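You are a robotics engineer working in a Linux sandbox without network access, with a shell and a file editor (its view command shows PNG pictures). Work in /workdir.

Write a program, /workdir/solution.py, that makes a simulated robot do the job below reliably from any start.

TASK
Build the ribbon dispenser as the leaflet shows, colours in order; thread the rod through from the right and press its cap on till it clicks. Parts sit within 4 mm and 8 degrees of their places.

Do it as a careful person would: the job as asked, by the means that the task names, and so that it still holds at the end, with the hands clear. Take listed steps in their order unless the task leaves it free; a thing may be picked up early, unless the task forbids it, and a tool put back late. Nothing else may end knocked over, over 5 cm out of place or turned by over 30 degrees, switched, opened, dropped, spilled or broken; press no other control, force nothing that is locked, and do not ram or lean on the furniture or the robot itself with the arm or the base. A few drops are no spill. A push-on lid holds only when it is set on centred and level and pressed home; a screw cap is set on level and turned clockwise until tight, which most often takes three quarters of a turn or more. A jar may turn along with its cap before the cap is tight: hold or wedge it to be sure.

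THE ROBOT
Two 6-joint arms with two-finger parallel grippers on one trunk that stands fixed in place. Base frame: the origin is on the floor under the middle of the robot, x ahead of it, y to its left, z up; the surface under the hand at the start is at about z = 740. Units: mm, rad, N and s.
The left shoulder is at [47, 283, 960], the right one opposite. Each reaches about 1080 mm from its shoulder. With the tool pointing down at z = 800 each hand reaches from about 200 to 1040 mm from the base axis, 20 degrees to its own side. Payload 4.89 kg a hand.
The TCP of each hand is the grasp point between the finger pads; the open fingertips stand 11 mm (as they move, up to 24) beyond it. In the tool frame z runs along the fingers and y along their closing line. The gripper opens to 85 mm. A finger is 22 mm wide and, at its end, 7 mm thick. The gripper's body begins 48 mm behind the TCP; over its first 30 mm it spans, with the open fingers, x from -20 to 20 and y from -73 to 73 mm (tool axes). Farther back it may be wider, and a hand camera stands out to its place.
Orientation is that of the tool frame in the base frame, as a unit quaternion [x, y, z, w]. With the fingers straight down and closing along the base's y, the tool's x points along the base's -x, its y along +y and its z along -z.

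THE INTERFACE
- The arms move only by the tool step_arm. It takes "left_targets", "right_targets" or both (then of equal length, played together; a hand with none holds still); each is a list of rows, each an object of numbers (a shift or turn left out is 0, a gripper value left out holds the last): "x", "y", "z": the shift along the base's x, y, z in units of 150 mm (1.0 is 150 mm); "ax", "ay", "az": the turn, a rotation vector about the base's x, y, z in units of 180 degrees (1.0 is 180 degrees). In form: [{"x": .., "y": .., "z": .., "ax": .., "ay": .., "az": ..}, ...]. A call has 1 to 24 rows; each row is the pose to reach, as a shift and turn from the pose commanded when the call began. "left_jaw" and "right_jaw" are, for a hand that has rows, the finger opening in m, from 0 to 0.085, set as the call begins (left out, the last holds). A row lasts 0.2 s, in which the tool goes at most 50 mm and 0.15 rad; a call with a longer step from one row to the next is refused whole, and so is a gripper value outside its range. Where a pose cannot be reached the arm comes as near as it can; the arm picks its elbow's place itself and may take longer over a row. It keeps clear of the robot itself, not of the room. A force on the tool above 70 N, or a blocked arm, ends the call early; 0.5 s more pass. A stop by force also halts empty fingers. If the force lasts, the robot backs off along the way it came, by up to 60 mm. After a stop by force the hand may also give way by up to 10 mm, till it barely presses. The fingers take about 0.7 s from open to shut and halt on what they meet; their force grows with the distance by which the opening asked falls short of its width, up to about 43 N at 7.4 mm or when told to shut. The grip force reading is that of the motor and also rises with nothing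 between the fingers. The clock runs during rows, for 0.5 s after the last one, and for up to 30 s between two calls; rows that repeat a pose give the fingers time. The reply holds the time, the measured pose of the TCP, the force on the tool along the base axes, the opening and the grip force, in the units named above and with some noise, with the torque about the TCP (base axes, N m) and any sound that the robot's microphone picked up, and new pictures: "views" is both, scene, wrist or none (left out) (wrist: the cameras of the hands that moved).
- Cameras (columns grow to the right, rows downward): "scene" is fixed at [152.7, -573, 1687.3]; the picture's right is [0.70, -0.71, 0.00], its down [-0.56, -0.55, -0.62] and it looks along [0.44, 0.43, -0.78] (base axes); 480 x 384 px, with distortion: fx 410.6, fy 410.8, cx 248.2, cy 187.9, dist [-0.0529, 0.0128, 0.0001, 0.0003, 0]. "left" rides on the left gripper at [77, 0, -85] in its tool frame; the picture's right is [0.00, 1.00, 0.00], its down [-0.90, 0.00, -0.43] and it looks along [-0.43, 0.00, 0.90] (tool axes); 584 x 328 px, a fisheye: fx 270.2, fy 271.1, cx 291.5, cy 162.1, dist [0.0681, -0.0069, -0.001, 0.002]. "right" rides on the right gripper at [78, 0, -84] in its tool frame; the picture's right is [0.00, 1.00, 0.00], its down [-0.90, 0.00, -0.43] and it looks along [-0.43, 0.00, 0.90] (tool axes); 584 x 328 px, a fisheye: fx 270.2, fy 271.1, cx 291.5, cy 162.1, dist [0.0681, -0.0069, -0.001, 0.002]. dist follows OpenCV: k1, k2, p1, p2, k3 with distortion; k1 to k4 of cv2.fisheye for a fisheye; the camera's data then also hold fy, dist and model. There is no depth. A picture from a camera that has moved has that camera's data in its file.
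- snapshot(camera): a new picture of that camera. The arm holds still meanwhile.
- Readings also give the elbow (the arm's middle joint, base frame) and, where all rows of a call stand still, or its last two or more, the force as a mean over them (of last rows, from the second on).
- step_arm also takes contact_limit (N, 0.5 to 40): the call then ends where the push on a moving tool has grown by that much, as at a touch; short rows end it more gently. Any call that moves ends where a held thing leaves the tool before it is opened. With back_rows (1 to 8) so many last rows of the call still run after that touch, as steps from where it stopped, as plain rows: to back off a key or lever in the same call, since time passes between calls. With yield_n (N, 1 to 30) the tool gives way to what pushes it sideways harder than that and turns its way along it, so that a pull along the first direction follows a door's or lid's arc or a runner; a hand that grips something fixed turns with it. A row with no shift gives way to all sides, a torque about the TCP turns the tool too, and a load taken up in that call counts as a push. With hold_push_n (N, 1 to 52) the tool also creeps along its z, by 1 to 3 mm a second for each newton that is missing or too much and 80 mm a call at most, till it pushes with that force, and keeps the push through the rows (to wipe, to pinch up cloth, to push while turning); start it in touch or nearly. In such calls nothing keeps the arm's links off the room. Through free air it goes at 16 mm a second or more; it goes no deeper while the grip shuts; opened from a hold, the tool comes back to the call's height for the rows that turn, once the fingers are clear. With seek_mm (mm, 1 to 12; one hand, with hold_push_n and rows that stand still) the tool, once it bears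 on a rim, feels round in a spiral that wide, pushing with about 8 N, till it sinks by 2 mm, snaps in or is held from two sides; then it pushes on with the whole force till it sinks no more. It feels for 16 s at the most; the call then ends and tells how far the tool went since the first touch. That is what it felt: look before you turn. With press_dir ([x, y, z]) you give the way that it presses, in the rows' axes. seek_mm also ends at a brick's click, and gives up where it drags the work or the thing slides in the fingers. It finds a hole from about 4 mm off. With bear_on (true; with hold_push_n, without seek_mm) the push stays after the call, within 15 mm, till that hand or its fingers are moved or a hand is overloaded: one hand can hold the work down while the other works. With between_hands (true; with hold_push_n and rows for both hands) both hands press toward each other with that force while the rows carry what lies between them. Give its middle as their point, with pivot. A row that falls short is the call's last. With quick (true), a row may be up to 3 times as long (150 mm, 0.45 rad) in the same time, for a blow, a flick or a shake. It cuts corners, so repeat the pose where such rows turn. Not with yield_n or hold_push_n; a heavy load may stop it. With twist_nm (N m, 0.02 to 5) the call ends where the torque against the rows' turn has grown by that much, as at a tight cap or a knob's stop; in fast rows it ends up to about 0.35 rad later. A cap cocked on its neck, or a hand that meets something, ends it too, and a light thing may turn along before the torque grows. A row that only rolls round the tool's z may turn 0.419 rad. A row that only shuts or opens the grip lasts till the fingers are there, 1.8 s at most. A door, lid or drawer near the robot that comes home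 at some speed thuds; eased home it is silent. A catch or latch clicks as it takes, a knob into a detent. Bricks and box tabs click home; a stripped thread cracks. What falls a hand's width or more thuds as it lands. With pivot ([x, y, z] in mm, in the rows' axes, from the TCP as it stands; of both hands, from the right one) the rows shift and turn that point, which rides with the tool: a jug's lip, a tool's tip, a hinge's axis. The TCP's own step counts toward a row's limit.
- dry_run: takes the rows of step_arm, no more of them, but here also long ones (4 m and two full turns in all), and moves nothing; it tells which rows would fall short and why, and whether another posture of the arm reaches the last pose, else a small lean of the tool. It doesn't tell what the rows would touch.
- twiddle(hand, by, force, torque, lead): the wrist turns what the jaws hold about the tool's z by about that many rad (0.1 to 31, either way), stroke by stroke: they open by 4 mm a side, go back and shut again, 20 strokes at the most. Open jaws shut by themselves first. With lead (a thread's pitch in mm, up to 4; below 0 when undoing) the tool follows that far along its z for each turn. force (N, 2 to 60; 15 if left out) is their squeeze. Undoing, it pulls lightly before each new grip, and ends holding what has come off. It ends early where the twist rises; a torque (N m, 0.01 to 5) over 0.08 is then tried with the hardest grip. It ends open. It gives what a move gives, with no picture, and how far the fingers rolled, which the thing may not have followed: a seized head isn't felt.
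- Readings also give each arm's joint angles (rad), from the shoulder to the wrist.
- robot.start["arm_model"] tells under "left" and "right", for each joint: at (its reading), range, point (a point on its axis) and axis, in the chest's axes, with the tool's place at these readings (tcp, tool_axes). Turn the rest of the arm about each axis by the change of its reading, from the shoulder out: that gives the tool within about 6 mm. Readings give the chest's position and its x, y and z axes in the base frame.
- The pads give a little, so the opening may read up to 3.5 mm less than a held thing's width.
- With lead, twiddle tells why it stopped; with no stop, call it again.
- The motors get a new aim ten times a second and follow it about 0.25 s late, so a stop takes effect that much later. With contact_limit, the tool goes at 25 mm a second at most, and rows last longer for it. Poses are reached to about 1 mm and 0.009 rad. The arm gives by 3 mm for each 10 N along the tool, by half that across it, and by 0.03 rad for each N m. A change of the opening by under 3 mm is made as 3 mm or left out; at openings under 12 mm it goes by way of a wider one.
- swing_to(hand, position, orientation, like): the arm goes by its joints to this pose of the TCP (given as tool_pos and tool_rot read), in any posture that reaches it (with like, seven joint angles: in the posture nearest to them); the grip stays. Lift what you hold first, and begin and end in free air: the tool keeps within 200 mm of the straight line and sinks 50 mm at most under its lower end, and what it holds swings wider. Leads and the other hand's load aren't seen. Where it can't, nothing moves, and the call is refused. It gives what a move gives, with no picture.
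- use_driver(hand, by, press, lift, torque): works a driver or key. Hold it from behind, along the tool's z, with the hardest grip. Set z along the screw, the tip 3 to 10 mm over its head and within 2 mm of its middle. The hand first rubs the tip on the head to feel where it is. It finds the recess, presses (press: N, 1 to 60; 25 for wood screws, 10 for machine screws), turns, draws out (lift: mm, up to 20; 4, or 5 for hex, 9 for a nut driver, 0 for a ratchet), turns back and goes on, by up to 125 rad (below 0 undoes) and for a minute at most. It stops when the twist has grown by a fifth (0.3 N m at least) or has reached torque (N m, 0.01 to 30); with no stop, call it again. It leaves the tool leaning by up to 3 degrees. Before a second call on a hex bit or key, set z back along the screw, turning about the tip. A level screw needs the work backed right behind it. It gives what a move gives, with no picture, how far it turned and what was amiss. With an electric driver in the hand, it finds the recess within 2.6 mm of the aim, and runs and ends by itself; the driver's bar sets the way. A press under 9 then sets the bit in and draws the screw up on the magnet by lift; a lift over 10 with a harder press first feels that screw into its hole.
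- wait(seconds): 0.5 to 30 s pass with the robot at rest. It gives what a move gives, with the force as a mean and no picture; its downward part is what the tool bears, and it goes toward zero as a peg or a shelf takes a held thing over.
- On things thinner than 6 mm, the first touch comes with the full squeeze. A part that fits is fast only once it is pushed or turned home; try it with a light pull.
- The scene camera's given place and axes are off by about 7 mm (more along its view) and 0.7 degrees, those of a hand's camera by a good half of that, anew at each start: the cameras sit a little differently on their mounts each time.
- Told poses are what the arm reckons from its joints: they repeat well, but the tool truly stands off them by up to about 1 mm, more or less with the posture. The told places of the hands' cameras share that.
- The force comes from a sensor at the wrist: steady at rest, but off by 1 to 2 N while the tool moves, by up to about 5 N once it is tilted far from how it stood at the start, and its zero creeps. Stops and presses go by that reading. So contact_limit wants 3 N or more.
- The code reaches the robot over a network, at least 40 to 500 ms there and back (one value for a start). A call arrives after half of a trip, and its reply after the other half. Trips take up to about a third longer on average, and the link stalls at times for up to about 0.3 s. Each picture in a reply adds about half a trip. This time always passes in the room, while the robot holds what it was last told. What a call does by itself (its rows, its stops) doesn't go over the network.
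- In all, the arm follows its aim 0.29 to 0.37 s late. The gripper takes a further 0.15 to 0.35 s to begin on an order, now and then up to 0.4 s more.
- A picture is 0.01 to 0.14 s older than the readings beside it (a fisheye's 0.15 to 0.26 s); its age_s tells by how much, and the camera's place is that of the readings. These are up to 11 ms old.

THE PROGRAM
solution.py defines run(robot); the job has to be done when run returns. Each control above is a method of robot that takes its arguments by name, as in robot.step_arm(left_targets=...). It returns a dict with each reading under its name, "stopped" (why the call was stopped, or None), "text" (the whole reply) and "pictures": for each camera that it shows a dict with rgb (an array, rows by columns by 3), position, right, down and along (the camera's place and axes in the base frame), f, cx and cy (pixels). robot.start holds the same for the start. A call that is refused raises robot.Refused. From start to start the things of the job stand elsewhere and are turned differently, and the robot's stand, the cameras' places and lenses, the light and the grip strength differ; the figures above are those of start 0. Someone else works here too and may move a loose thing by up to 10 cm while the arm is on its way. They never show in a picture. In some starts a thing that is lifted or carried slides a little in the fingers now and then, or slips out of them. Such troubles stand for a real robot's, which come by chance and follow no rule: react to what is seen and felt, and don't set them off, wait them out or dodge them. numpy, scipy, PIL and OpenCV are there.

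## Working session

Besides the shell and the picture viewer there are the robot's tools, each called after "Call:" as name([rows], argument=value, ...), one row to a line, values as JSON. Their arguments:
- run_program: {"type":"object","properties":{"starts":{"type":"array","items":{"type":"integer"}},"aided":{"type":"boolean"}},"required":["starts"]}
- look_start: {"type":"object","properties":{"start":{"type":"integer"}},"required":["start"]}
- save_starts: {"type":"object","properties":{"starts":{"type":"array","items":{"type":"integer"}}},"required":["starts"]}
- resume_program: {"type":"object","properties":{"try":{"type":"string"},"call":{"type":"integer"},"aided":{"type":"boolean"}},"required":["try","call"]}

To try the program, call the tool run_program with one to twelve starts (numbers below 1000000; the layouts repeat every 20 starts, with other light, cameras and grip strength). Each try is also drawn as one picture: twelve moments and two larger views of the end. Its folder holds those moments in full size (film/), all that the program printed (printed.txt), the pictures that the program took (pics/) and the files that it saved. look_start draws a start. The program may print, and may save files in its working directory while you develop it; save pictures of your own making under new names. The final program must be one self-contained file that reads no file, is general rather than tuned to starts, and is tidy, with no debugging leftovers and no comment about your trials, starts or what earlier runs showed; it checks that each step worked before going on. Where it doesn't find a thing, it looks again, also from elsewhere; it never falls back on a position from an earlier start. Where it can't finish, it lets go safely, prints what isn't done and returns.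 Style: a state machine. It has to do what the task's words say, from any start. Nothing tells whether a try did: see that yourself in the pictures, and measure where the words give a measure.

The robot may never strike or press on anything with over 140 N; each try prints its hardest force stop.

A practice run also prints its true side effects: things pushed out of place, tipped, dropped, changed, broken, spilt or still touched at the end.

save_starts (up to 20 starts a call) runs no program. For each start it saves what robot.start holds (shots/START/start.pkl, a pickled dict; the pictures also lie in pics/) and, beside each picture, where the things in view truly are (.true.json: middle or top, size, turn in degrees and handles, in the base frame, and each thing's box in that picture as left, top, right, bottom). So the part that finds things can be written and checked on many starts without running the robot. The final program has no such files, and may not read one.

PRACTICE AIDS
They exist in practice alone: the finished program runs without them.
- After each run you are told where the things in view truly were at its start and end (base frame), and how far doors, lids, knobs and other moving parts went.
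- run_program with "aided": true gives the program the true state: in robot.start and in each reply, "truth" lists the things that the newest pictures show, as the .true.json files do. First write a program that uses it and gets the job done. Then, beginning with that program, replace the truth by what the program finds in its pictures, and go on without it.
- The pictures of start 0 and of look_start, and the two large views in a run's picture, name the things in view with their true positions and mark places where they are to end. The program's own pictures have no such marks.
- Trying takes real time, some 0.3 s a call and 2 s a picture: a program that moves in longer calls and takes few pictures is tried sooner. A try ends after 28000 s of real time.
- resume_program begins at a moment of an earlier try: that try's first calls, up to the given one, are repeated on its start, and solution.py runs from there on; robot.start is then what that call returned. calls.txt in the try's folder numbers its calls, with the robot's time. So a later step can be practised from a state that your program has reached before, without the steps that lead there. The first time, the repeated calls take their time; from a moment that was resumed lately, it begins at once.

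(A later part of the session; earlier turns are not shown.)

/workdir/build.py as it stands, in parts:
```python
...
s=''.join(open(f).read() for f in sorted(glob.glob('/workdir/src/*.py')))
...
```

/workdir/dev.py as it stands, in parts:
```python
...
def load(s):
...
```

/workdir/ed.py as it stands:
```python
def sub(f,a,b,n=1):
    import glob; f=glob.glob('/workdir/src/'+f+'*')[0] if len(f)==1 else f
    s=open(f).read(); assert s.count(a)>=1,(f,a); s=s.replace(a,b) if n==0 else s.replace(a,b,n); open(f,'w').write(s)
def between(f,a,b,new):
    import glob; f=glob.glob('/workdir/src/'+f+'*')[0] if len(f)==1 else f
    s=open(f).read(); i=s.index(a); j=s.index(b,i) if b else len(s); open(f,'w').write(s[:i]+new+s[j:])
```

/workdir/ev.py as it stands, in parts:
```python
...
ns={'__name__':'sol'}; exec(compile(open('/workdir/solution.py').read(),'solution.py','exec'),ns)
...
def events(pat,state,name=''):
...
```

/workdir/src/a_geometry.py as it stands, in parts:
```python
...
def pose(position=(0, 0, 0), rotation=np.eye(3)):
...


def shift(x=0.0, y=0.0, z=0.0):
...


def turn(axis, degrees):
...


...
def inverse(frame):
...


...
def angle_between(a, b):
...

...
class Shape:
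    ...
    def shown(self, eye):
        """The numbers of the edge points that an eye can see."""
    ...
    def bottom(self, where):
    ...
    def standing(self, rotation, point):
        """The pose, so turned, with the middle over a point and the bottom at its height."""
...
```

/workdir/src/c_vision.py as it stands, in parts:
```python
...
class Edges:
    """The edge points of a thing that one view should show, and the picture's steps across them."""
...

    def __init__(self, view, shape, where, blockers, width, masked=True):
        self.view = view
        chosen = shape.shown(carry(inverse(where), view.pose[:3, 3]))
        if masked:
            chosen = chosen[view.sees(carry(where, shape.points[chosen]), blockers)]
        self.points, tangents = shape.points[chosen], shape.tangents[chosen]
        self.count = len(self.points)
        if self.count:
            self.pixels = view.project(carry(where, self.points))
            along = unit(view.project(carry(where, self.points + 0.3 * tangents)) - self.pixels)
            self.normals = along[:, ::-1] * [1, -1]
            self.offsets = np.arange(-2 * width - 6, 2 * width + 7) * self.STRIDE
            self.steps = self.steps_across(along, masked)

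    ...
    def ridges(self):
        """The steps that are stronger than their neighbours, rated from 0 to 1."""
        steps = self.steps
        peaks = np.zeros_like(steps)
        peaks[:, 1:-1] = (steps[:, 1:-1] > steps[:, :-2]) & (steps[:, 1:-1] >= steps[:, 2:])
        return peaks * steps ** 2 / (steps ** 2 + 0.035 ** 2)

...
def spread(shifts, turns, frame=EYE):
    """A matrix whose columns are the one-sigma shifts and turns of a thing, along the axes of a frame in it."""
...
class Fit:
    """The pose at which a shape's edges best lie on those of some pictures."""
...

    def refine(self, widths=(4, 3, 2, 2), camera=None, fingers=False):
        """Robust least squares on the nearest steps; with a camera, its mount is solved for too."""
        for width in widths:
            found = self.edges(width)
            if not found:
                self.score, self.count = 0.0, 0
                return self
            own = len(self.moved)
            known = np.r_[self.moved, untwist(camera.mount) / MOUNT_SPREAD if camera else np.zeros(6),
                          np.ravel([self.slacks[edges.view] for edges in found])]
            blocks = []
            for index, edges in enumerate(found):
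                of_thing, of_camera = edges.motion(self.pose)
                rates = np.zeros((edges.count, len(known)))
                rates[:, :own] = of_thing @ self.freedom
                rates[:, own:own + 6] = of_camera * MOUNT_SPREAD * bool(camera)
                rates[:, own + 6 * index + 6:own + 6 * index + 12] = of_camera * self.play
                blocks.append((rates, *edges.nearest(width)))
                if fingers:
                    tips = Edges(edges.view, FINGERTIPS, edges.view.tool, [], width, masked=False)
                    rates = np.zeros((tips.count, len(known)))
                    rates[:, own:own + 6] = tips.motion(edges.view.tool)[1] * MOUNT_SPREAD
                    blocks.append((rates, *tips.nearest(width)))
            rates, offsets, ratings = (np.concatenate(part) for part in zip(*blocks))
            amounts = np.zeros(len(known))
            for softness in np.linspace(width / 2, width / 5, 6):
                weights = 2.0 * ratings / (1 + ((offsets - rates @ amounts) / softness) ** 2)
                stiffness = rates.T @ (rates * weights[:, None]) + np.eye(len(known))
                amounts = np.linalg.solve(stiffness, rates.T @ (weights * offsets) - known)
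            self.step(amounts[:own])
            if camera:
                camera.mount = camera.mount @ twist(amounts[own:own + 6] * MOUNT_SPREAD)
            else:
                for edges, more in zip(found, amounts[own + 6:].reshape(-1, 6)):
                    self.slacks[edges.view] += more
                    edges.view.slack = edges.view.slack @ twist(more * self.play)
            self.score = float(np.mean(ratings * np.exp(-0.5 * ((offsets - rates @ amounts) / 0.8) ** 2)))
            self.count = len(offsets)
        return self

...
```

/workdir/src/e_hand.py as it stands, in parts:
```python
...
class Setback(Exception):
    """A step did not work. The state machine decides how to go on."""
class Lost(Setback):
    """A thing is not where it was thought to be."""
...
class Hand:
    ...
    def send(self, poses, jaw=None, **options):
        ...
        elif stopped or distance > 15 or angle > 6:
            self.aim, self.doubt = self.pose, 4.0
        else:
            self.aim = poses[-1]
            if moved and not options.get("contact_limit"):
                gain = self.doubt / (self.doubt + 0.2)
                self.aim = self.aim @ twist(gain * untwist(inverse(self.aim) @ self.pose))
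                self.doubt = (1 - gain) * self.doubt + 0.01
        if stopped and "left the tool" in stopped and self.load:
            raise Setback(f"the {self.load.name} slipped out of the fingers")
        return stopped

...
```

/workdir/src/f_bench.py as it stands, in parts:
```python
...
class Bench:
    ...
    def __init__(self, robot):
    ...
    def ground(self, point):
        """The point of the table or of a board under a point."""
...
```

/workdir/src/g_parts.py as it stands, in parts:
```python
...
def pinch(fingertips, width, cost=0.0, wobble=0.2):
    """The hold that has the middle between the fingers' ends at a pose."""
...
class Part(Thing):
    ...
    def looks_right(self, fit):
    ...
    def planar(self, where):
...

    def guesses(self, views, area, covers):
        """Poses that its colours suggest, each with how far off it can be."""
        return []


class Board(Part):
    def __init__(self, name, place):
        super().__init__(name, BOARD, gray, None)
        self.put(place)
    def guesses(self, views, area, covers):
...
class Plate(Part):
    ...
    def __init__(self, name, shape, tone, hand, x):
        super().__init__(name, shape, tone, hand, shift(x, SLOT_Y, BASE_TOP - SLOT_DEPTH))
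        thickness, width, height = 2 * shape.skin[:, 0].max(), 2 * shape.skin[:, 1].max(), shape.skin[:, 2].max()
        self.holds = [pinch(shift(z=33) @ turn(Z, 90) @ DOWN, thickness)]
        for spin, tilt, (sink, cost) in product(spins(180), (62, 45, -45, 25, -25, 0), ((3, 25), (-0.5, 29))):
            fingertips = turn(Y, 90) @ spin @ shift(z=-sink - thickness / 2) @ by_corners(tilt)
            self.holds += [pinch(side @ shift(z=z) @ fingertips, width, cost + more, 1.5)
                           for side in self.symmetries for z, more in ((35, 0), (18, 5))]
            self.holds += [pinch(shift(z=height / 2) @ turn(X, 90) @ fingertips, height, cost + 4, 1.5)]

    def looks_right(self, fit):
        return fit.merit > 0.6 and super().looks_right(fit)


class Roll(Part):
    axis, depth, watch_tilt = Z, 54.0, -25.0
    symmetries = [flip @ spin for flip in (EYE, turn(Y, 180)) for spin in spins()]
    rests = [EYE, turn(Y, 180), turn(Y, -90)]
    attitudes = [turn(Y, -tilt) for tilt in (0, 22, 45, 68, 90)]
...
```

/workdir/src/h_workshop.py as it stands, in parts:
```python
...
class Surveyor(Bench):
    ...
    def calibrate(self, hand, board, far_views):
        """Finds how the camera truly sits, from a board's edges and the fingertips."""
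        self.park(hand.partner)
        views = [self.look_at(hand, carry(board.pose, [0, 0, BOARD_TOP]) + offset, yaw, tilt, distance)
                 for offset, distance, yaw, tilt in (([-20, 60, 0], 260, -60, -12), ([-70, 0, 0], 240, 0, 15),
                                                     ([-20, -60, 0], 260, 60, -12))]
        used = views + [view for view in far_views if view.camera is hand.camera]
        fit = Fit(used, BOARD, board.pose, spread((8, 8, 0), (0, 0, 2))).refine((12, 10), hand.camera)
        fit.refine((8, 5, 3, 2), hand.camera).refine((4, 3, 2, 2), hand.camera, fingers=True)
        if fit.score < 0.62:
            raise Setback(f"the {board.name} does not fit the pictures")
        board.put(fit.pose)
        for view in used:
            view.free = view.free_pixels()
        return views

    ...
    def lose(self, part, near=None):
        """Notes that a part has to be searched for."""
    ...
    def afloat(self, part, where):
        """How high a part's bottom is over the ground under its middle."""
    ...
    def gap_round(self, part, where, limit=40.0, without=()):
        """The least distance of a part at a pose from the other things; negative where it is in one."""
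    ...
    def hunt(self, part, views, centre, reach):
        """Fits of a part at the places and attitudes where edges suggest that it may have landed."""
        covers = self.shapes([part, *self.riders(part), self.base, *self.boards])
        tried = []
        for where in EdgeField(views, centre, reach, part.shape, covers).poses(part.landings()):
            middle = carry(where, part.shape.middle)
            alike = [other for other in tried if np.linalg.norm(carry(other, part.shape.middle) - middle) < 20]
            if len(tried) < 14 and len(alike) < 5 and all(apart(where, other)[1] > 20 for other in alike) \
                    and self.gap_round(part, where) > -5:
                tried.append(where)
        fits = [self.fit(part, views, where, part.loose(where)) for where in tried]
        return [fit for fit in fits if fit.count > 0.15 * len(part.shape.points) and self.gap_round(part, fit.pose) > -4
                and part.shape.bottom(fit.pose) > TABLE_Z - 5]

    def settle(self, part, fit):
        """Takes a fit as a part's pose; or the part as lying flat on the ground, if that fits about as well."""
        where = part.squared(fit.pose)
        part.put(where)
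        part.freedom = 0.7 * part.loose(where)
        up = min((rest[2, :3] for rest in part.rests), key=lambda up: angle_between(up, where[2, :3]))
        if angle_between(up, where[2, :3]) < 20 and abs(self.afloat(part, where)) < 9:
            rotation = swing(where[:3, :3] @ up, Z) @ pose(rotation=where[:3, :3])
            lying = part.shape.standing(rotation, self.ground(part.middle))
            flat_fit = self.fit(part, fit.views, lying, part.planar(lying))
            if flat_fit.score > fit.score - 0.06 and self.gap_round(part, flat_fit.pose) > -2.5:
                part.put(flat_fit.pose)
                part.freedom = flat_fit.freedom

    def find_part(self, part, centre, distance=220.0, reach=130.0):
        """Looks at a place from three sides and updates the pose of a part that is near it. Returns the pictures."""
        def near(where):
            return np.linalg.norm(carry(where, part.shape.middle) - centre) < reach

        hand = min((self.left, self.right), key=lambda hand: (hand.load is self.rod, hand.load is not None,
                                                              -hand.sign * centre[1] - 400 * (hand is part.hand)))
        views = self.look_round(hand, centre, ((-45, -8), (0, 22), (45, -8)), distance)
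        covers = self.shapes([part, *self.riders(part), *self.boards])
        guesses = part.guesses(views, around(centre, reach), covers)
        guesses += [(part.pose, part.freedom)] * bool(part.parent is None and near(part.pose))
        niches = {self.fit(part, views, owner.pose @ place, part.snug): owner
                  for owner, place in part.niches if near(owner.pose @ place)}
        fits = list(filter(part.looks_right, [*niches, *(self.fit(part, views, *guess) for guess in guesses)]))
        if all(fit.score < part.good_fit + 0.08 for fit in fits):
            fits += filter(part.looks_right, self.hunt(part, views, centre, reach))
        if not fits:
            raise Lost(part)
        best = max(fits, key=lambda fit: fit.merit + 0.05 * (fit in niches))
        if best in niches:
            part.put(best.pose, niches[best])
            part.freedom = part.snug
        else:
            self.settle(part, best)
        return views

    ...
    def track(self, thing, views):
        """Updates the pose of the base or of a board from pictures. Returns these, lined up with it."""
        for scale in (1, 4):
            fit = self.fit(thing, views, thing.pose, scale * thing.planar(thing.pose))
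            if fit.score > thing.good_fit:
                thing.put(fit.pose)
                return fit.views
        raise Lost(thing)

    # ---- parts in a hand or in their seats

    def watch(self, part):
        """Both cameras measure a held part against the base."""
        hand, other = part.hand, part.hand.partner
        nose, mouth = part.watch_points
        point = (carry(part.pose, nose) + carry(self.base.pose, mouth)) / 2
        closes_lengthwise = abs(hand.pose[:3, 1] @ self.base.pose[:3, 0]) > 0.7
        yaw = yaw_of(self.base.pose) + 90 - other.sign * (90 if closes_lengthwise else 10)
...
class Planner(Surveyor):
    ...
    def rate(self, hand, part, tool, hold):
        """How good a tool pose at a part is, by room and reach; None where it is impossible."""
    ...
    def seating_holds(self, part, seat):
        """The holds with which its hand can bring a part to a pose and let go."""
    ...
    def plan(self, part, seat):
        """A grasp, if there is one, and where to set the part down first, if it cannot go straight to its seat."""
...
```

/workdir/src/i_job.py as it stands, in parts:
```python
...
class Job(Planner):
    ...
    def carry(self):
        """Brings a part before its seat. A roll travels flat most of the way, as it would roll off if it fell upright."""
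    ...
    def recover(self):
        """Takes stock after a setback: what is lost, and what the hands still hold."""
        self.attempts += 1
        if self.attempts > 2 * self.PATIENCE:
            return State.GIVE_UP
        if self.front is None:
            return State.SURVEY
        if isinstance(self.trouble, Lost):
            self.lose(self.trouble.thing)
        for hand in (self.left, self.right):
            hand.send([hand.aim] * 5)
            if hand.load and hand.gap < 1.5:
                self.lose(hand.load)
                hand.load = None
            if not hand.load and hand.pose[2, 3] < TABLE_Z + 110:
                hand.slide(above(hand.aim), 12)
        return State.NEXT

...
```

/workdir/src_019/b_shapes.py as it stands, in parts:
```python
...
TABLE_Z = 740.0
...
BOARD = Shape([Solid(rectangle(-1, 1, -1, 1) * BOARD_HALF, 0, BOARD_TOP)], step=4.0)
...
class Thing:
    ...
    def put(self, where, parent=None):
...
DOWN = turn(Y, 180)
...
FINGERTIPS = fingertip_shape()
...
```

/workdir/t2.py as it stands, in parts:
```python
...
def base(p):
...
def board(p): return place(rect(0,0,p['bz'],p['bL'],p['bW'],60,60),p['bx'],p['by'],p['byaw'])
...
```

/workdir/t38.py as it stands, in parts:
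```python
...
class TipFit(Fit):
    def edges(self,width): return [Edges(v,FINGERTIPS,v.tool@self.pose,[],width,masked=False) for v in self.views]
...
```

```bash
cd /workdir && cp -r src src_020 && cat > p.py <<'E'
from ed import *
# --- fingertips in the calibration
sub('c','''    def __init__(self, view, shape, where, blockers, width, masked=True):
        self.view = view
        chosen = shape.shown(carry(inverse(where), view.pose[:3, 3]))
        if masked:
''','''    def __init__(self, view, shape, where, blockers, width):
        self.view, masked = view, shape is not FINGERTIPS
        self.faint = 0.035 if masked else 0.3  # the size of a step that counts half
        chosen = shape.shown(carry(inverse(where), view.pose[:3, 3]))
        if masked:
''')
sub('c','(steps ** 2 + 0.035 ** 2)','(steps ** 2 + self.faint ** 2)')
sub('c','''camera=None, fingers=False):
        """Robust least squares on the nearest steps; with a camera, its mount is solved for too."""''','''camera=None):
        """Robust least squares on the nearest steps. With a camera, the fingertips count and its mount is solved for."""''')
sub('c','''                if fingers:
                    tips = Edges(edges.view, FINGERTIPS, edges.view.tool, [], width, masked=False)''','''                if camera:
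                    tips = Edges(edges.view, FINGERTIPS, edges.view.tool, [], width)''')
between('h','''        used = views + [view for view in far_views''','''        board.put(fit.pose)
        for view in used''','''        camera, mounts = hand.camera, {}
        used = views + [view for view in far_views if view.camera is camera]
        for x, y in ((0, 0), (-5, 0), (5, 0), (0, -5), (0, 5)):
            camera.mount = shift(x, y)
            fit = Fit(used, BOARD, board.pose, spread((8, 8, 0), (0, 0, 2))).refine((14, 12, 10, 8, 5, 3, 2, 2), camera)
            mounts[fit] = camera.mount
        fit = max(mounts, key=lambda fit: fit.score)
        if fit.score < 0.55:
            raise Setback(f"the {board.name} does not fit the pictures")
        camera.mount = mounts[fit]
''')
# --- fits that sink a little into the ground
sub('h','''        return [fit for fit in fits if fit.count > 0.15 * len(part.shape.points) and self.gap_round(part, fit.pose) > -4
                and part.shape.bottom(fit.pose) > TABLE_Z - 5]''','''        return [fit for fit in fits if fit.count > 0.15 * len(part.shape.points) and part.shape.bottom(fit.pose) > TABLE_Z - 9
                and max(self.gap_round(part, shift(z=z) @ fit.pose) for z in (0, 4)) > -4]''')
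sub('h','''        if angle_between(up, where[2, :3]) < 20 and abs(self.afloat(part, where)) < 9:''','''        afloat = self.afloat(part, where)
        if angle_between(up, where[2, :3]) < 20 and abs(afloat) < 9:''')
sub('h','''            if flat_fit.score > fit.score - 0.06 and self''','''            if flat_fit.score > fit.score - (0.15 if afloat < -3 else 0.06) and self''')
# --- plates askew in a slot
sub('g','''    def guesses(self, views, area, covers):
        """Poses that its colours suggest, each with how far off it can be."""
        return []
''','''    def guesses(self, views, area, covers):
        """Poses that its colours suggest, each with how far off it can be."""
        return []

    def askew(self, niche):
        """Poses in which it can stick in a stand or seat that it has dropped into, each with how far off it can be."""
        return []
''')
sub('g','''        return fit.merit > 0.6 and super().looks_right(fit)
''','''        return fit.merit > 0.6 and super().looks_right(fit)

    def askew(self, niche):
        freedom = spread((0.6, 5, 5), (8, 0.8, 0.5), shift(*self.shape.middle))
        return [(self.shape.standing(pose(rotation=niche[:3, :3]) @ turn(X, angle), niche[:3, 3]), freedom)
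                for angle in range(10, 360, 20)]
''')
sub('g','''        self.holds = [pinch(shift(z=33) @ turn(Z, 90) @ DOWN, thickness)]
''','''        self.holds = [pinch(shift(z=33) @ turn(Z, 90) @ DOWN, thickness)]
        self.holds += [pinch(shift(z=33) @ turn(X, angle) @ turn(Z, 90) @ DOWN, thickness, 0.2 * abs(angle))
                       for angle in (-45, -20, 20, 45)]
''')
between('h','''        niches = {self.fit(part, views, owner.pose @ place, part.snug): owner''','''        if not fits:
            raise Lost(part)
        best''','''        places = [(owner, owner.pose @ place) for owner, place in part.niches if near(owner.pose @ place)]
        niches = {self.fit(part, views, where, part.snug): owner for owner, where in places}
        fits = list(filter(part.looks_right, [*niches, *(self.fit(part, views, *guess) for guess in guesses)]))
        if all(fit.score < part.good_fit + 0.08 for fit in fits):
            stuck = [self.fit(part, views, *guess) for _, where in places for guess in part.askew(where)]
            fits += filter(part.looks_right, stuck + self.hunt(part, views, centre, reach))
''')
between('h','''        for scale in (1, 4):
            fit = self.fit(thing''','''    # ---- parts in a hand''','''        fit = self.fit(thing, views, thing.pose, thing.planar(thing.pose))
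        if fit.score < thing.good_fit + 0.05:
            fit = max(fit, self.fit(thing, views, thing.pose, 4 * fit.freedom), key=lambda fit: fit.score)
        if fit.score < thing.good_fit - 0.08:
            raise Lost(thing)
        thing.put(fit.pose)
        return fit.views

''')
sub('e','''        if stopped and "left the tool" in stopped and self.load:
            raise Setback(f"the {self.load.name} slipped out of the fingers")
''','''        for hand in (self, self.partner):
            if hand.load and f"({hand.side} hand): the held thing left the tool" in str(stopped):
                raise Setback(f"the {hand.load.name} slipped out of the fingers")
''')
sub('i','''                self.lose(hand.load)
                hand.load = None''','''                self.lose(hand.load)
                hand.load.done, hand.load = False, None''')
E
python p.py && python build.py && cat > t39.py <<'E'
from ev import *
import sys,time
for pat,call in [a.split(':') for a in sys.argv[1:]]:
    for run,c,job,views in events(pat,'SEARCH'):
        if c!=int(call): continue
        part=job.lost[0]; name=ns['_NAMES'][id(part.shape)]
        if isinstance(part,Plate): part.holds=Plate(part.name,part.shape,part.tone,part.hand,0).holds
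        job.look_round=lambda *a: views[:3]
        t=time.time(); job.find_part(part,job.ground(part.middle),290,160); job.lost.remove(part)
        ts=[t for v in views[:3] for t in v.truth if t['name']==name]; tr=min(ts,key=lambda t:np.linalg.norm(part.middle-t['centre']))
        print(run,c,part.name,(part.middle-tr['centre']).round(1),'tilt',tr['tilt'],angle_between(part.pose[:3,2],Z).round(1),part.parent,'%.1fs'%(time.time()-t))
        g,spot=job.plan(part,job.base.pose@part.seat); print('   ',g and (round(g.merit),[h is g.hold for h in part.holds].index(True)),spot)
E
python t39.py 020_start24:123 020_start27:332 020_start31:280 020_start25:357; grep -rh "left the tool" runs/0*/printed.txt | sed 's/#[0-9]*//; s/row [0-9]*/row/' | sort | uniq -c
```

```text
2238 lines
020_start24 123 divider [0.6 0.3 0.4] tilt 74 74.0 None 16.4s
     plan: none, up [ 0.01 -0.96  0.27] [ 683. -105.  779.]
    None None
020_start27 332 divider [ 0.5 -0.3  0. ] tilt 14 13.2 None 15.8s
    (18, 0) None
020_start31 280 divider [-1.   0.2 -0.9] tilt 14 14.4 None 16.3s
    (21, 0) None
020_start25 357 yellow roll [-0.8  0.4  0. ] tilt 90 90.0 None 8.7s
    (25, 0) None
      3     stopped in row (left hand): the held thing left the tool; the commanded pose is now the measured one ['heard: thud']
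     10     stopped in row (left hand): the held thing left the tool; the commanded pose is now the measured one []
      4     stopped in row (right hand): the held thing left the tool; the commanded pose is now the measured one []
      1 CARRY: the left arm did not get through (stopped in row (left hand): the held thing left the tool; the commanded pose is now the measured one)
      1 CARRY: the right arm did not get through (stopped in row (right hand): the held thing left the tool; the commanded pose is now the measured one)
      1 LINE_UP: the right arm did not get through (stopped in row (left hand): the held thing left the tool; the commanded pose is now the measured one)
```

```bash
cd /workdir && cat > p.py <<'E'
from ed import *
sub('g','''        self.holds += [pinch(shift(z=33) @ turn(X, angle) @ turn(Z, 90) @ DOWN, thickness, 0.2 * abs(angle))
                       for angle in (-45, -20, 20, 45)]
''','''        self.holds += [pinch(shift(z=33) @ turn(X, angle) @ shift(z=5) @ turn(Z, 90) @ DOWN, thickness, 0.2 * abs(angle))
                       for angle in (-60, -40, -20, 20, 40, 60)]
''')
E
python p.py; python build.py; cat > t40.py <<'E'
from ev import *
for run,c,job,views in events('020_start24','SEARCH'):
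    if c!=123: continue
    part=job.lost[0]; job.lost=[]
    part.holds=Plate(part.name,part.shape,part.tone,part.hand,0).holds
    seat=job.base.pose@part.seat
    sh=job.seating_holds(part,seat); print([i for i,h in enumerate(part.holds) if any(h is k for k in sh)])
    for a in range(10,360,20):
        part.put(part.askew(seat)[a//20][0]); 
        if a in (70,290): print([[job.rate(part.hand,part,part.pose@s@h.tool,h) for s in part.symmetries] for h in part.holds[:7]])
        g,spot=job.plan(part,seat); print(a,g and (round(g.merit),[h is g.hold for h in part.holds].index(True)),spot is not None)
E
python t40.py | grep -v plan:
```

```text
2238 lines
[0, 3, 4, 5, 6, 69, 74]
10 (21, 0) False
30 (21, 0) False
50 (21, 0) False
[[None, None], [np.float64(8.998540737969872), None], [np.float64(13.143423991557984), None], [np.float64(17.294595073149495), None], [None, np.float64(11.898618104642114)], [None, np.float64(8.524859005248096)], [None, np.float64(4.2627468319440425)]]
70 (17, 3) False
90 (6, 5) False
110 (3, 6) False
130 None False
150 (-23, 13) True
170 (-17, 23) True
190 (-17, 23) True
210 (-20, 13) True
230 None False
250 None False
270 None False
[[None, None], [None, np.float64(3.456826072082416)], [None, None], [None, None], [None, None], [None, None], [np.float64(5.841463246323009), None]]
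290 (6, 6) False
310 (11, 5) False
330 (15, 4) False
350 (18, 0) False
```

```bash
cd /workdir && export OMP_NUM_THREADS=1; time (seq 0 19 | xargs -P2 -I{} sh -c 'python mock.py {} 2>&1 | tail -1 | cut -c1-150'); cat brief.py
```

```text
0 calls 271 pics 97 clock 715 cpu 23
1 calls 287 pics 101 clock 763 cpu 26
2 calls 283 pics 101 clock 744 cpu 23
3 calls 289 pics 101 clock 773 cpu 25
4 calls 290 pics 101 clock 779 cpu 26
5 calls 286 pics 101 clock 751 cpu 23
6 calls 286 pics 101 clock 753 cpu 25
7 calls 288 pics 101 clock 764 cpu 26
8 calls 272 pics 97 clock 710 cpu 22
9 calls 290 pics 101 clock 774 cpu 25
10 calls 289 pics 100 clock 780 cpu 26
11 calls 287 pics 101 clock 759 cpu 24
12 calls 302 pics 105 clock 811 cpu 26
13 calls 287 pics 101 clock 769 cpu 24
14 calls 288 pics 101 clock 768 cpu 26
15 calls 289 pics 101 clock 778 cpu 26
16 calls 287 pics 101 clock 760 cpu 25
17 calls 286 pics 101 clock 765 cpu 26
18 calls 291 pics 101 clock 789 cpu 25
19 calls 285 pics 101 clock 755 cpu 25
import sys,glob,re
for d in sorted(glob.glob(f'runs/{sys.argv[1]}*'),key=lambda d:(d.split('_')[0],int(re.findall(r'\d+',d)[-1]))):
    L=[l for l in open(d+'/printed.txt').read().split('\n') if l.strip(' .=')]; out=[]; n=0; seen={}
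    for l in L:
        m=re.match(r'#(\d+) (\w+)',l)
        if m: n=m[1]
        if re.match(r'[A-Z_]+: |Not |Traceback|\w*Error|     plan',l) and 'injected' not in l or 'left the tool' in l or m and m[2]=='PUSH':
            l=re.sub(r' +',' ',l.strip()).replace('the ','').replace('is not where it was','lost').replace('dropped ','')[:125]; k=re.sub(r'[-\d. ]+','',l)
            seen[k]=seen.get(k,0)+1
            if seen[k]<4 or 'FAULT' in l: out.append(f'{n} {l}')
    print('==',d[5:],L[-1][4:]); print('\n'.join('  '+o for o in out))
real	7m8.347s
user	13m38.927s
sys	0m29.439s
```

```bash
cd /workdir; python build.py faults 0.4
```

```text
2238 lines
```

Call:
run_program(starts=[37,38,39,40,41,42,43,44,45,46,51,52], aided=true)

```text
start 37: the program ran to its end; ended at 1023 s after 417 calls; force stops 0; side effects: none; picture: runs/021_start37/film.png
truly, at the start (base frame, mm): dispenser base middle [598.0, -80.0, 758.0], turned 133.0 degrees; end plate middle [656.0, 312.0, 776.0], turned -99.0 degrees; end plate middle [646.0, 252.0, 776.0], turned -99.0 degrees; plywood divider middle [735.0, 300.0, 773.0], turned -99.0 degrees; plywood divider middle [727.0, 246.0, 773.0], turned -99.0 degrees; plywood divider middle [718.0, 193.0, 773.0], turned -99.0 degrees; plywood divider middle [710.0, 140.0, 773.0], turned -99.0 degrees; taped ribbon roll middle [585.0, -504.0, 759.0], turned -159.0 degrees; taped ribbon roll middle [646.0, -325.0, 766.0], turned -102.0 degrees; taped ribbon roll middle [714.0, -493.0, 766.0], turned 1.0 degrees; taped ribbon roll middle [627.0, -413.0, 766.0], turned -102.0 degrees; taped ribbon roll middle [734.0, -380.0, 766.0], turned -14.0 degrees; headed rod middle [551.0, -352.0, 768.0], turned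 -103.0 degrees; ribbon guide middle [546.0, 285.0, 767.0], turned -135.0 degrees; rod cap middle [634.0, 173.0, 764.0], turned -99.0 degrees; divider board middle [638.0, 233.0, 747.0], turned -99.0 degrees
truly, at the end (base frame, mm): dispenser base middle [625.0, -89.0, 758.0], turned -90.0 degrees; end plate middle [633.0, -7.0, 784.0], turned -90.0 degrees; end plate middle [633.0, -171.0, 784.0], turned -90.0 degrees; plywood divider middle [632.0, -137.0, 781.0], turned -90.0 degrees; plywood divider middle [633.0, -105.0, 781.0], turned -90.0 degrees; plywood divider middle [633.0, -73.0, 781.0], turned -90.0 degrees; plywood divider middle [633.0, -41.0, 781.0], turned -90.0 degrees; taped ribbon roll middle [634.0, -26.0, 790.0], turned 180.0 degrees; taped ribbon roll middle [633.0, -57.0, 790.0], turned 0.0 degrees; taped ribbon roll middle [633.0, -89.0, 790.0], turned 180.0 degrees; taped ribbon roll middle [633.0, -121.0, 790.0], turned 0.0 degrees; taped ribbon roll middle [633.0, -152.0, 790.0], turned 180.0 degrees; headed rod middle [633.0, -93.0, 789.0], turned -87.0 degrees; ribbon guide middle [583.0, -89.0, 775.0], turned -90.0 degrees; rod cap middle [633.0, 7.0, 789.0], turned 0.0 degrees; ribbon board middle [651.0, -372.0, 755.0], turned -102.0 degrees
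t.
END calls 417 real 1043 cpu 116 clock 1023.1
                                                                                                                                                                                                                                                                                                                                                                                                                                                                                                                                                                                                                                                                                                                                                                                                                                                                                                                                                                                                                                                                                                                                                                                                                                                                                                                                                                                                                                                                                                                                                                                                                                                                                                                                                                                                                                                                                                                                                                                                                                                                                                                                                                                                                                                                                                                                                                                                                                                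                                                                                                  .

start 38: the program ran to its end; ended at 1336 s after 545 calls; force stops 0; side effects: none; picture: runs/021_start38/film.png
truly, at the start (base frame, mm): dispenser base middle [797.0, -66.0, 758.0], turned 52.0 degrees; end plate middle [737.0, 276.0, 776.0], turned -96.0 degrees; end plate middle [731.0, 215.0, 776.0], turned -96.0 degrees; plywood divider middle [816.0, 268.0, 773.0], turned -96.0 degrees; plywood divider middle [811.0, 214.0, 773.0], turned -96.0 degrees; plywood divider middle [806.0, 160.0, 773.0], turned -96.0 degrees; plywood divider middle [800.0, 107.0, 773.0], turned -96.0 degrees; taped ribbon roll middle [907.0, -275.0, 752.0], turned 121.0 degrees; taped ribbon roll middle [699.0, -308.0, 766.0], turned -90.0 degrees; taped ribbon roll middle [628.0, -92.0, 752.0], turned 111.0 degrees; taped ribbon roll middle [700.0, -398.0, 766.0], turned -90.0 degrees; taped ribbon roll middle [713.0, -515.0, 752.0], turned -3.0 degrees; headed rod middle [612.0, -356.0, 768.0], turned -94.0 degrees; ribbon guide middle [757.0, 337.0, 761.0], turned -23.0 degrees; rod cap middle [761.0, 162.0, 764.0], turned 166.0 degrees; ribbon board middle [714.0, -353.0, 755.0], turned -90.0 degrees
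truly, at the end (base frame, mm): dispenser base middle [739.0, -38.0, 758.0], turned -90.0 degrees; end plate middle [747.0, 44.0, 784.0], turned -90.0 degrees; end plate middle [748.0, -120.0, 784.0], turned -90.0 degrees; plywood divider middle [748.0, -85.0, 781.0], turned -90.0 degrees; plywood divider middle [748.0, -54.0, 781.0], turned -90.0 degrees; taped ribbon roll middle [747.0, 26.0, 790.0], turned -1.0 degrees; taped ribbon roll middle [748.0, -6.0, 790.0], turned -1.0 degrees; taped ribbon roll middle [748.0, -38.0, 790.0], turned 180.0 degrees; taped ribbon roll middle [748.0, -70.0, 790.0], turned 180.0 degrees; taped ribbon roll middle [746.0, -100.0, 790.0], turned 180.0 degrees; headed rod middle [748.0, -42.0, 789.0], turned -156.0 degrees; ribbon guide middle [697.0, -38.0, 775.0], turned -90.0 degrees; rod cap middle [747.0, 58.0, 789.0], turned 180.0 degrees; ribbon board middle [714.0, -353.0, 755.0], turned -90.0 degrees; satin petal box middle [610.0, -755.0, 755.0], turned -91.0 degrees; hair clip box middle [710.0, -755.0, 756.0], turned -90.0 degrees
t.
END calls 545 real 1268 cpu 144 clock 1336.1
                                                                                                                                                                                                                                                                                                                                                                                                                                                                                                                                                                                                                                                                                                                                                                                                                                                                                                                                                                                                                                                                                                                                                                                                                                                                                                     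                                                                                                                                                                                                                                                                                                                                                                                                                                                                                                                                                                                                                                                                                                                                                                                                                                                                                                                                                                                                                                                                                                                                                                                                                                             .

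start 39: the program ran to its end; ended at 1182 s after 496 calls; force stops 0; side effects: none; picture: runs/021_start39/film.png
truly, at the start (base frame, mm): dispenser base middle [704.0, 48.0, 758.0], turned -180.0 degrees; end plate middle [627.0, 374.0, 776.0], turned -94.0 degrees; end plate middle [622.0, 313.0, 776.0], turned -94.0 degrees; plywood divider middle [707.0, 368.0, 773.0], turned -94.0 degrees; plywood divider middle [703.0, 314.0, 773.0], turned -94.0 degrees; plywood divider middle [699.0, 260.0, 773.0], turned -94.0 degrees; plywood divider middle [694.0, 206.0, 773.0], turned -94.0 degrees; taped ribbon roll middle [604.0, -64.0, 752.0], turned 127.0 degrees; taped ribbon roll middle [594.0, -214.0, 766.0], turned -102.0 degrees; taped ribbon roll middle [561.0, -403.0, 752.0], turned -11.0 degrees; taped ribbon roll middle [575.0, -302.0, 766.0], turned -102.0 degrees; taped ribbon roll middle [771.0, -197.0, 760.0], turned 77.0 degrees; headed rod middle [500.0, -242.0, 768.0], turned -105.0 degrees; ribbon guide middle [527.0, 273.0, 767.0], turned -116.0 degrees; rod cap middle [617.0, 279.0, 764.0], turned -170.0 degrees; divider board middle [616.0, 293.0, 747.0], turned -94.0 degrees
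truly, at the end (base frame, mm): dispenser base middle [708.0, 55.0, 758.0], turned -90.0 degrees; end plate middle [717.0, 137.0, 784.0], turned -90.0 degrees; end plate middle [716.0, -27.0, 784.0], turned -90.0 degrees; plywood divider middle [716.0, 8.0, 781.0], turned -91.0 degrees; plywood divider middle [716.0, 40.0, 781.0], turned -91.0 degrees; taped ribbon roll middle [716.0, 119.0, 790.0], turned 0.0 degrees; taped ribbon roll middle [717.0, 88.0, 790.0], turned 0.0 degrees; taped ribbon roll middle [717.0, 56.0, 790.0], turned 180.0 degrees; taped ribbon roll middle [716.0, 24.0, 790.0], turned 0.0 degrees; taped ribbon roll middle [716.0, -7.0, 790.0], turned 179.0 degrees; headed rod middle [716.0, 52.0, 789.0], turned 0.0 degrees; ribbon guide middle [667.0, 56.0, 775.0], turned -90.0 degrees; rod cap middle [717.0, 151.0, 789.0], turned 180.0 degrees; satin petal box middle [510.0, -655.0, 755.0], turned -91.0 degrees; hair clip box middle [610.0, -655.0, 756.0], turned -90.0 degrees; divider board middle [616.0, 293.0, 747.0], turned -94.0 degrees
t.
END calls 496 real 1166 cpu 117 clock 1182.4
                                                                                                                                                                                                                                                                                                                                                                                                                                                                                                                                                                                                                                                                                                                                                                                                                                                                                                                                                                                                                                                                                                                                                                                                                                                                                                                    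                                                                                                                                                                                                                                                                                                                                                                                                                                                                                                                                                                                                                                                                                                                                                                                                                                                                                                                                                                                                                                                                                                                                                                                                                              .

start 40: the program ran to its end; ended at 286 s after 109 calls; force stops 0; side effects: none; picture: runs/021_start40/film.png
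truly, at the start (base frame, mm): dispenser base middle [592.0, -64.0, 758.0], turned -110.0 degrees; end plate middle [632.0, 324.0, 776.0], turned -95.0 degrees; end plate middle [627.0, 263.0, 776.0], turned -95.0 degrees; plywood divider middle [712.0, 317.0, 773.0], turned -95.0 degrees; plywood divider middle [707.0, 264.0, 773.0], turned -95.0 degrees; plywood divider middle [703.0, 210.0, 773.0], turned -95.0 degrees; plywood divider middle [699.0, 156.0, 773.0], turned -95.0 degrees; taped ribbon roll middle [703.0, -273.0, 763.0], turned 11.0 degrees; taped ribbon roll middle [546.0, -296.0, 766.0], turned -168.0 degrees; taped ribbon roll middle [438.0, -217.0, 759.0], turned 5.0 degrees; taped ribbon roll middle [556.0, -377.0, 766.0], turned 170.0 degrees; taped ribbon roll middle [662.0, -538.0, 752.0], turned -49.0 degrees; headed rod middle [463.0, -363.0, 768.0], turned -92.0 degrees; ribbon guide middle [509.0, 196.0, 767.0], turned 86.0 degrees; rod cap middle [642.0, 215.0, 764.0], turned 139.0 degrees; divider board middle [621.0, 243.0, 747.0], turned -95.0 degrees
truly, at the end (base frame, mm): dispenser base middle [592.0, -64.0, 758.0], turned -110.0 degrees; end plate middle [632.0, 324.0, 776.0], turned -95.0 degrees; end plate middle [530.0, 421.0, 772.0], turned 70.0 degrees; plywood divider middle [712.0, 317.0, 773.0], turned -95.0 degrees; plywood divider middle [707.0, 264.0, 773.0], turned -95.0 degrees; plywood divider middle [703.0, 210.0, 773.0], turned -95.0 degrees; plywood divider middle [699.0, 156.0, 773.0], turned -95.0 degrees; taped ribbon roll middle [703.0, -273.0, 763.0], turned 11.0 degrees; taped ribbon roll middle [546.0, -296.0, 766.0], turned -168.0 degrees; taped ribbon roll middle [438.0, -217.0, 759.0], turned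 5.0 degrees; taped ribbon roll middle [556.0, -377.0, 766.0], turned 170.0 degrees; taped ribbon roll middle [662.0, -538.0, 752.0], turned -49.0 degrees; headed rod middle [463.0, -363.0, 768.0], turned -92.0 degrees; ribbon guide middle [509.0, 196.0, 767.0], turned 86.0 degrees; rod cap middle [642.0, 215.0, 764.0], turned 139.0 degrees; ribbon board middle [565.0, -358.0, 755.0], turned -88.0 degrees
guide
END calls 109 real 363 cpu 79 clock 285.9
                                                                                                                                                                                                                                                                                                                                                                                                                                                                                                                                                                                                                                                                                                                                                                                                                                                                                                                                                                                                                                                                                                                                                                                                                                                                                                                                                                                                                                                                                                                                                                                                                                                                                                                                                                                                                                                                                                                                                                                                                       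                                                                                                                                                                                                                                                                                                                                                                                                                                                                                                                           .

start 41: the program ran to its end; ended at 1511 s after 585 calls; force stops 0; side effects: none; picture: runs/021_start41/film.png
truly, at the start (base frame, mm): dispenser base middle [705.0, -74.0, 758.0], turned -176.0 degrees; end plate middle [760.0, 321.0, 776.0], turned -109.0 degrees; end plate middle [740.0, 264.0, 776.0], turned -109.0 degrees; plywood divider middle [836.0, 295.0, 773.0], turned -109.0 degrees; plywood divider middle [818.0, 244.0, 773.0], turned -109.0 degrees; plywood divider middle [800.0, 193.0, 773.0], turned -109.0 degrees; plywood divider middle [782.0, 142.0, 773.0], turned -109.0 degrees; taped ribbon roll middle [704.0, -483.0, 752.0], turned -168.0 degrees; taped ribbon roll middle [662.0, -251.0, 766.0], turned -89.0 degrees; taped ribbon roll middle [835.0, -429.0, 752.0], turned 127.0 degrees; taped ribbon roll middle [664.0, -341.0, 766.0], turned -89.0 degrees; taped ribbon roll middle [831.0, -192.0, 760.0], turned 140.0 degrees; headed rod middle [576.0, -300.0, 768.0], turned -92.0 degrees; ribbon guide middle [589.0, 211.0, 767.0], turned -73.0 degrees; rod cap middle [713.0, 188.0, 764.0], turned -110.0 degrees; ribbon board middle [678.0, -296.0, 755.0], turned -89.0 degrees
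truly, at the end (base frame, mm): dispenser base middle [644.0, -43.0, 758.0], turned -90.0 degrees; end plate middle [652.0, 39.0, 784.0], turned -90.0 degrees; end plate middle [651.0, -126.0, 784.0], turned -90.0 degrees; taped ribbon roll middle [652.0, 21.0, 790.0], turned 0.0 degrees; taped ribbon roll middle [651.0, -11.0, 790.0], turned 0.0 degrees; taped ribbon roll middle [651.0, -43.0, 790.0], turned 0.0 degrees; taped ribbon roll middle [651.0, -75.0, 790.0], turned 0.0 degrees; taped ribbon roll middle [651.0, -106.0, 790.0], turned -180.0 degrees; headed rod middle [652.0, -47.0, 789.0], turned 0.0 degrees; ribbon guide middle [589.0, 211.0, 767.0], turned -73.0 degrees; rod cap middle [685.0, 83.0, 750.0], turned 67.0 degrees; satin petal box middle [560.0, -705.0, 755.0], turned -91.0 degrees; ribbon board middle [678.0, -296.0, 755.0], turned -89.0 degrees; hair clip box middle [660.0, -705.0, 756.0], turned -90.0 degrees; divider board middle [729.0, 248.0, 747.0], turned -109.0 degrees; shipping label middle [765.0, -750.0, 815.0], turned -90.0 degrees
de
END calls 585 real 1755 cpu 311 clock 1510.6
                                                                                                                                                                                                                                                                                                                                                                                                                                                                                                                                                                                                                                                                                                                                                                                                                                                                                                                                                                                                                                                                                                                                                                                                                                                                                                              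                                                                                                                                                                                                                                                                                                                                                                                                                                                                                                                                                                                                                                                                                                                                                                                                                                                                                                                                                                                                                                                                                                                                                                                                                                    .

start 42: the program ran to its end; ended at 1165 s after 439 calls; force stops 0; side effects: none; picture: runs/021_start42/film.png
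truly, at the start (base frame, mm): dispenser base middle [797.0, 42.0, 758.0], turned -39.0 degrees; end plate middle [734.0, 401.0, 776.0], turned -81.0 degrees; end plate middle [743.0, 340.0, 776.0], turned -81.0 degrees; plywood divider middle [813.0, 413.0, 773.0], turned -81.0 degrees; plywood divider middle [821.0, 359.0, 773.0], turned -81.0 degrees; plywood divider middle [829.0, 306.0, 773.0], turned -81.0 degrees; plywood divider middle [838.0, 253.0, 773.0], turned -81.0 degrees; taped ribbon roll middle [829.0, -386.0, 762.0], turned 143.0 degrees; taped ribbon roll middle [736.0, -216.0, 766.0], turned -89.0 degrees; taped ribbon roll middle [915.0, -358.0, 752.0], turned 11.0 degrees; taped ribbon roll middle [738.0, -306.0, 766.0], turned -89.0 degrees; taped ribbon roll middle [610.0, 77.0, 752.0], turned 127.0 degrees; headed rod middle [650.0, -264.0, 768.0], turned -92.0 degrees; ribbon guide middle [551.0, 270.0, 753.0], turned 83.0 degrees; rod cap middle [762.0, 301.0, 764.0], turned 90.0 degrees; divider board middle [741.0, 320.0, 747.0], turned -81.0 degrees
truly, at the end (base frame, mm): dispenser base middle [746.0, 51.0, 758.0], turned -90.0 degrees; end plate middle [754.0, 133.0, 784.0], turned -90.0 degrees; end plate middle [754.0, -31.0, 784.0], turned -90.0 degrees; plywood divider middle [754.0, 3.0, 781.0], turned -90.0 degrees; plywood divider middle [754.0, 35.0, 781.0], turned -90.0 degrees; taped ribbon roll middle [754.0, 115.0, 790.0], turned 0.0 degrees; taped ribbon roll middle [754.0, 83.0, 790.0], turned 0.0 degrees; taped ribbon roll middle [754.0, 51.0, 790.0], turned 0.0 degrees; taped ribbon roll middle [753.0, 19.0, 790.0], turned 0.0 degrees; taped ribbon roll middle [753.0, -13.0, 790.0], turned -180.0 degrees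; headed rod middle [754.0, 48.0, 789.0], turned -89.0 degrees; ribbon guide middle [704.0, 51.0, 775.0], turned 90.0 degrees; rod cap middle [754.0, 147.0, 789.0], turned -180.0 degrees; satin petal box middle [610.0, -655.0, 755.0], turned -91.0 degrees; hair clip box middle [710.0, -655.0, 756.0], turned -90.0 degrees; divider board middle [741.0, 320.0, 747.0], turned -81.0 degrees
t.
END calls 439 real 1112 cpu 131 clock 1165.0
                                                                                                                                                                                                                                                                                                                                                                                                                                                                                                                                                                                                                                                                                                                                                                                                                                                                                                                                                                                                                                                                                                                                                                                                                                                                                                                                                                                                                                                                                                                                                                                                                                                                                                                                                                                                                                                                                                                                                                                                                                           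                                                                                                                                                                                                                                                                                                                                                                                                                                                                                                       .

start 43: the program ran to its end; ended at 1655 s after 482 calls; force stops 0; side effects: dispenser guide on the floor; picture: runs/021_start43/film.png
truly, at the start (base frame, mm): dispenser base middle [754.0, -77.0, 758.0], turned 70.0 degrees; end plate middle [774.0, 282.0, 776.0], turned -82.0 degrees; end plate middle [782.0, 222.0, 776.0], turned -82.0 degrees; plywood divider middle [854.0, 293.0, 773.0], turned -82.0 degrees; plywood divider middle [861.0, 239.0, 773.0], turned -82.0 degrees; plywood divider middle [868.0, 186.0, 773.0], turned -82.0 degrees; plywood divider middle [875.0, 132.0, 773.0], turned -82.0 degrees; taped ribbon roll middle [683.0, -500.0, 763.0], turned 89.0 degrees; taped ribbon roll middle [758.0, -326.0, 766.0], turned -2.0 degrees; taped ribbon roll middle [820.0, -415.0, 766.0], turned 160.0 degrees; taped ribbon roll middle [684.0, -420.0, 766.0], turned -89.0 degrees; taped ribbon roll middle [913.0, -229.0, 752.0], turned 142.0 degrees; headed rod middle [596.0, -379.0, 768.0], turned -89.0 degrees; ribbon guide middle [648.0, 280.0, 767.0], turned -50.0 degrees; rod cap middle [757.0, 152.0, 764.0], turned 17.0 degrees; ribbon board middle [698.0, -375.0, 755.0], turned -89.0 degrees
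truly, at the end (base frame, mm): dispenser base middle [562.0, -281.0, 758.0], turned -72.0 degrees; end plate middle [544.0, -200.0, 784.0], turned -72.0 degrees; end plate middle [594.0, -356.0, 784.0], turned -72.0 degrees; plywood divider middle [743.0, 22.0, 773.0], turned -95.0 degrees; plywood divider middle [739.0, -31.0, 773.0], turned -95.0 degrees; plywood divider middle [636.0, -223.0, 765.0], turned -75.0 degrees; plywood divider middle [555.0, -233.0, 781.0], turned -72.0 degrees; taped ribbon roll middle [717.0, -589.0, 765.0], turned 98.0 degrees; taped ribbon roll middle [743.0, -403.0, 766.0], turned 14.0 degrees; taped ribbon roll middle [827.0, -470.0, 766.0], turned 177.0 degrees; taped ribbon roll middle [697.0, -513.0, 766.0], turned -74.0 degrees; taped ribbon roll middle [913.0, -229.0, 752.0], turned 142.0 degrees; headed rod middle [601.0, -496.0, 768.0], turned -41.0 degrees; ribbon guide middle [348.0, 34.0, 13.0], turned 117.0 degrees; rod cap middle [620.0, -101.0, 764.0], turned 4.0 degrees; ribbon board middle [699.0, -468.0, 755.0], turned -72.0 degrees
de
END calls 482 real 1820 cpu 687 clock 1655.0
                                                                                                                                                                                                                                                                                                                                                                                                                                                                                                                                                                                                                                                                                                                                                                                                                                                                                                                                                                                                                                                                                                                                                                                                                                                                                             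                                                                                                                                                                                                                                                                                                                                                                                                                                                                                                                                                                                                                                                                                                                                                                                                                                                                                                                                                                                                                                                                                                                                                                                                                                                     .

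start 44: the program ran to its end; ended at 1728 s after 632 calls; force stops 0; side effects: none; picture: runs/021_start44/film.png
truly, at the start (base frame, mm): dispenser base middle [694.0, -156.0, 758.0], turned -86.0 degrees; end plate middle [740.0, 256.0, 776.0], turned -94.0 degrees; end plate middle [736.0, 196.0, 776.0], turned -94.0 degrees; plywood divider middle [820.0, 251.0, 773.0], turned -94.0 degrees; plywood divider middle [817.0, 197.0, 773.0], turned -94.0 degrees; plywood divider middle [813.0, 143.0, 773.0], turned -94.0 degrees; plywood divider middle [809.0, 89.0, 773.0], turned -94.0 degrees; taped ribbon roll middle [863.0, -449.0, 766.0], turned 134.0 degrees; taped ribbon roll middle [733.0, -355.0, 766.0], turned -92.0 degrees; taped ribbon roll middle [903.0, -325.0, 760.0], turned -130.0 degrees; taped ribbon roll middle [697.0, -460.0, 766.0], turned -176.0 degrees; taped ribbon roll middle [857.0, -43.0, 752.0], turned 80.0 degrees; headed rod middle [644.0, -399.0, 768.0], turned -93.0 degrees; ribbon guide middle [589.0, 199.0, 765.0], turned 56.0 degrees; rod cap middle [766.0, 138.0, 764.0], turned -159.0 degrees; ribbon board middle [746.0, -400.0, 755.0], turned -92.0 degrees
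truly, at the end (base frame, mm): dispenser base middle [639.0, -92.0, 758.0], turned -90.0 degrees; end plate middle [647.0, -10.0, 784.0], turned -90.0 degrees; end plate middle [647.0, -174.0, 784.0], turned -90.0 degrees; plywood divider middle [647.0, -140.0, 781.0], turned -90.0 degrees; plywood divider middle [646.0, -108.0, 781.0], turned -90.0 degrees; taped ribbon roll middle [647.0, -28.0, 790.0], turned 0.0 degrees; taped ribbon roll middle [646.0, -60.0, 790.0], turned 0.0 degrees; taped ribbon roll middle [647.0, -92.0, 790.0], turned 0.0 degrees; taped ribbon roll middle [646.0, -124.0, 790.0], turned -180.0 degrees; taped ribbon roll middle [646.0, -154.0, 790.0], turned 0.0 degrees; headed rod middle [647.0, -95.0, 789.0], turned -106.0 degrees; ribbon guide middle [597.0, -92.0, 775.0], turned 90.0 degrees; rod cap middle [647.0, 4.0, 789.0], turned 0.0 degrees; ribbon board middle [746.0, -400.0, 755.0], turned -92.0 degrees; satin petal box middle [610.0, -805.0, 755.0], turned -91.0 degrees
t.
END calls 632 real 1539 cpu 229 clock 1727.4
                                                                                                                                                                                                                                                                                                                                                                                                                                                                                                                                                                                                                                                                                                                                                                                                                                                                                                                                                                                                                                                                                                                                                                                                                                                                                                                                                                           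                                                                                                                                                                                                                                                                                                                                                                                                                                                                                                                                                                                                                                                                                                                                                                                                                                                                                                                                                                                                                                                                                                                                                                       .

start 45: the program ran to its end; ended at 1154 s after 496 calls; force stops 0; side effects: none; picture: runs/021_start45/film.png
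truly, at the start (base frame, mm): dispenser base middle [648.0, -56.0, 758.0], turned 86.0 degrees; end plate middle [587.0, 299.0, 776.0], turned -90.0 degrees; end plate middle [587.0, 238.0, 776.0], turned -90.0 degrees; plywood divider middle [667.0, 299.0, 773.0], turned -90.0 degrees; plywood divider middle [667.0, 245.0, 773.0], turned -90.0 degrees; plywood divider middle [667.0, 191.0, 773.0], turned -90.0 degrees; plywood divider middle [667.0, 137.0, 773.0], turned -90.0 degrees; taped ribbon roll middle [628.0, -537.0, 752.0], turned -85.0 degrees; taped ribbon roll middle [532.0, -295.0, 766.0], turned -88.0 degrees; taped ribbon roll middle [388.0, -384.0, 752.0], turned -21.0 degrees; taped ribbon roll middle [535.0, -385.0, 766.0], turned -88.0 degrees; taped ribbon roll middle [500.0, -138.0, 752.0], turned 85.0 degrees; headed rod middle [447.0, -345.0, 768.0], turned -92.0 degrees; ribbon guide middle [422.0, 38.0, 753.0], turned 93.0 degrees; rod cap middle [613.0, 210.0, 764.0], turned -175.0 degrees; ribbon board middle [549.0, -340.0, 755.0], turned -88.0 degrees
truly, at the end (base frame, mm): dispenser base middle [606.0, -22.0, 758.0], turned -90.0 degrees; end plate middle [614.0, 60.0, 784.0], turned -90.0 degrees; end plate middle [614.0, -104.0, 784.0], turned -90.0 degrees; plywood divider middle [614.0, -69.0, 781.0], turned -90.0 degrees; plywood divider middle [614.0, -38.0, 781.0], turned -90.0 degrees; taped ribbon roll middle [614.0, 42.0, 790.0], turned 0.0 degrees; taped ribbon roll middle [614.0, 10.0, 790.0], turned 0.0 degrees; taped ribbon roll middle [615.0, -21.0, 790.0], turned 0.0 degrees; taped ribbon roll middle [615.0, -54.0, 790.0], turned 0.0 degrees; taped ribbon roll middle [614.0, -84.0, 790.0], turned 0.0 degrees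; headed rod middle [614.0, -25.0, 789.0], turned -85.0 degrees; ribbon guide middle [564.0, -22.0, 775.0], turned 90.0 degrees; rod cap middle [615.0, 74.0, 789.0], turned 180.0 degrees; ribbon board middle [549.0, -340.0, 755.0], turned -88.0 degrees; satin petal box middle [460.0, -755.0, 755.0], turned -91.0 degrees; hair clip box middle [560.0, -755.0, 756.0], turned -90.0 degrees
t.
END calls 496 real 1158 cpu 113 clock 1154.2
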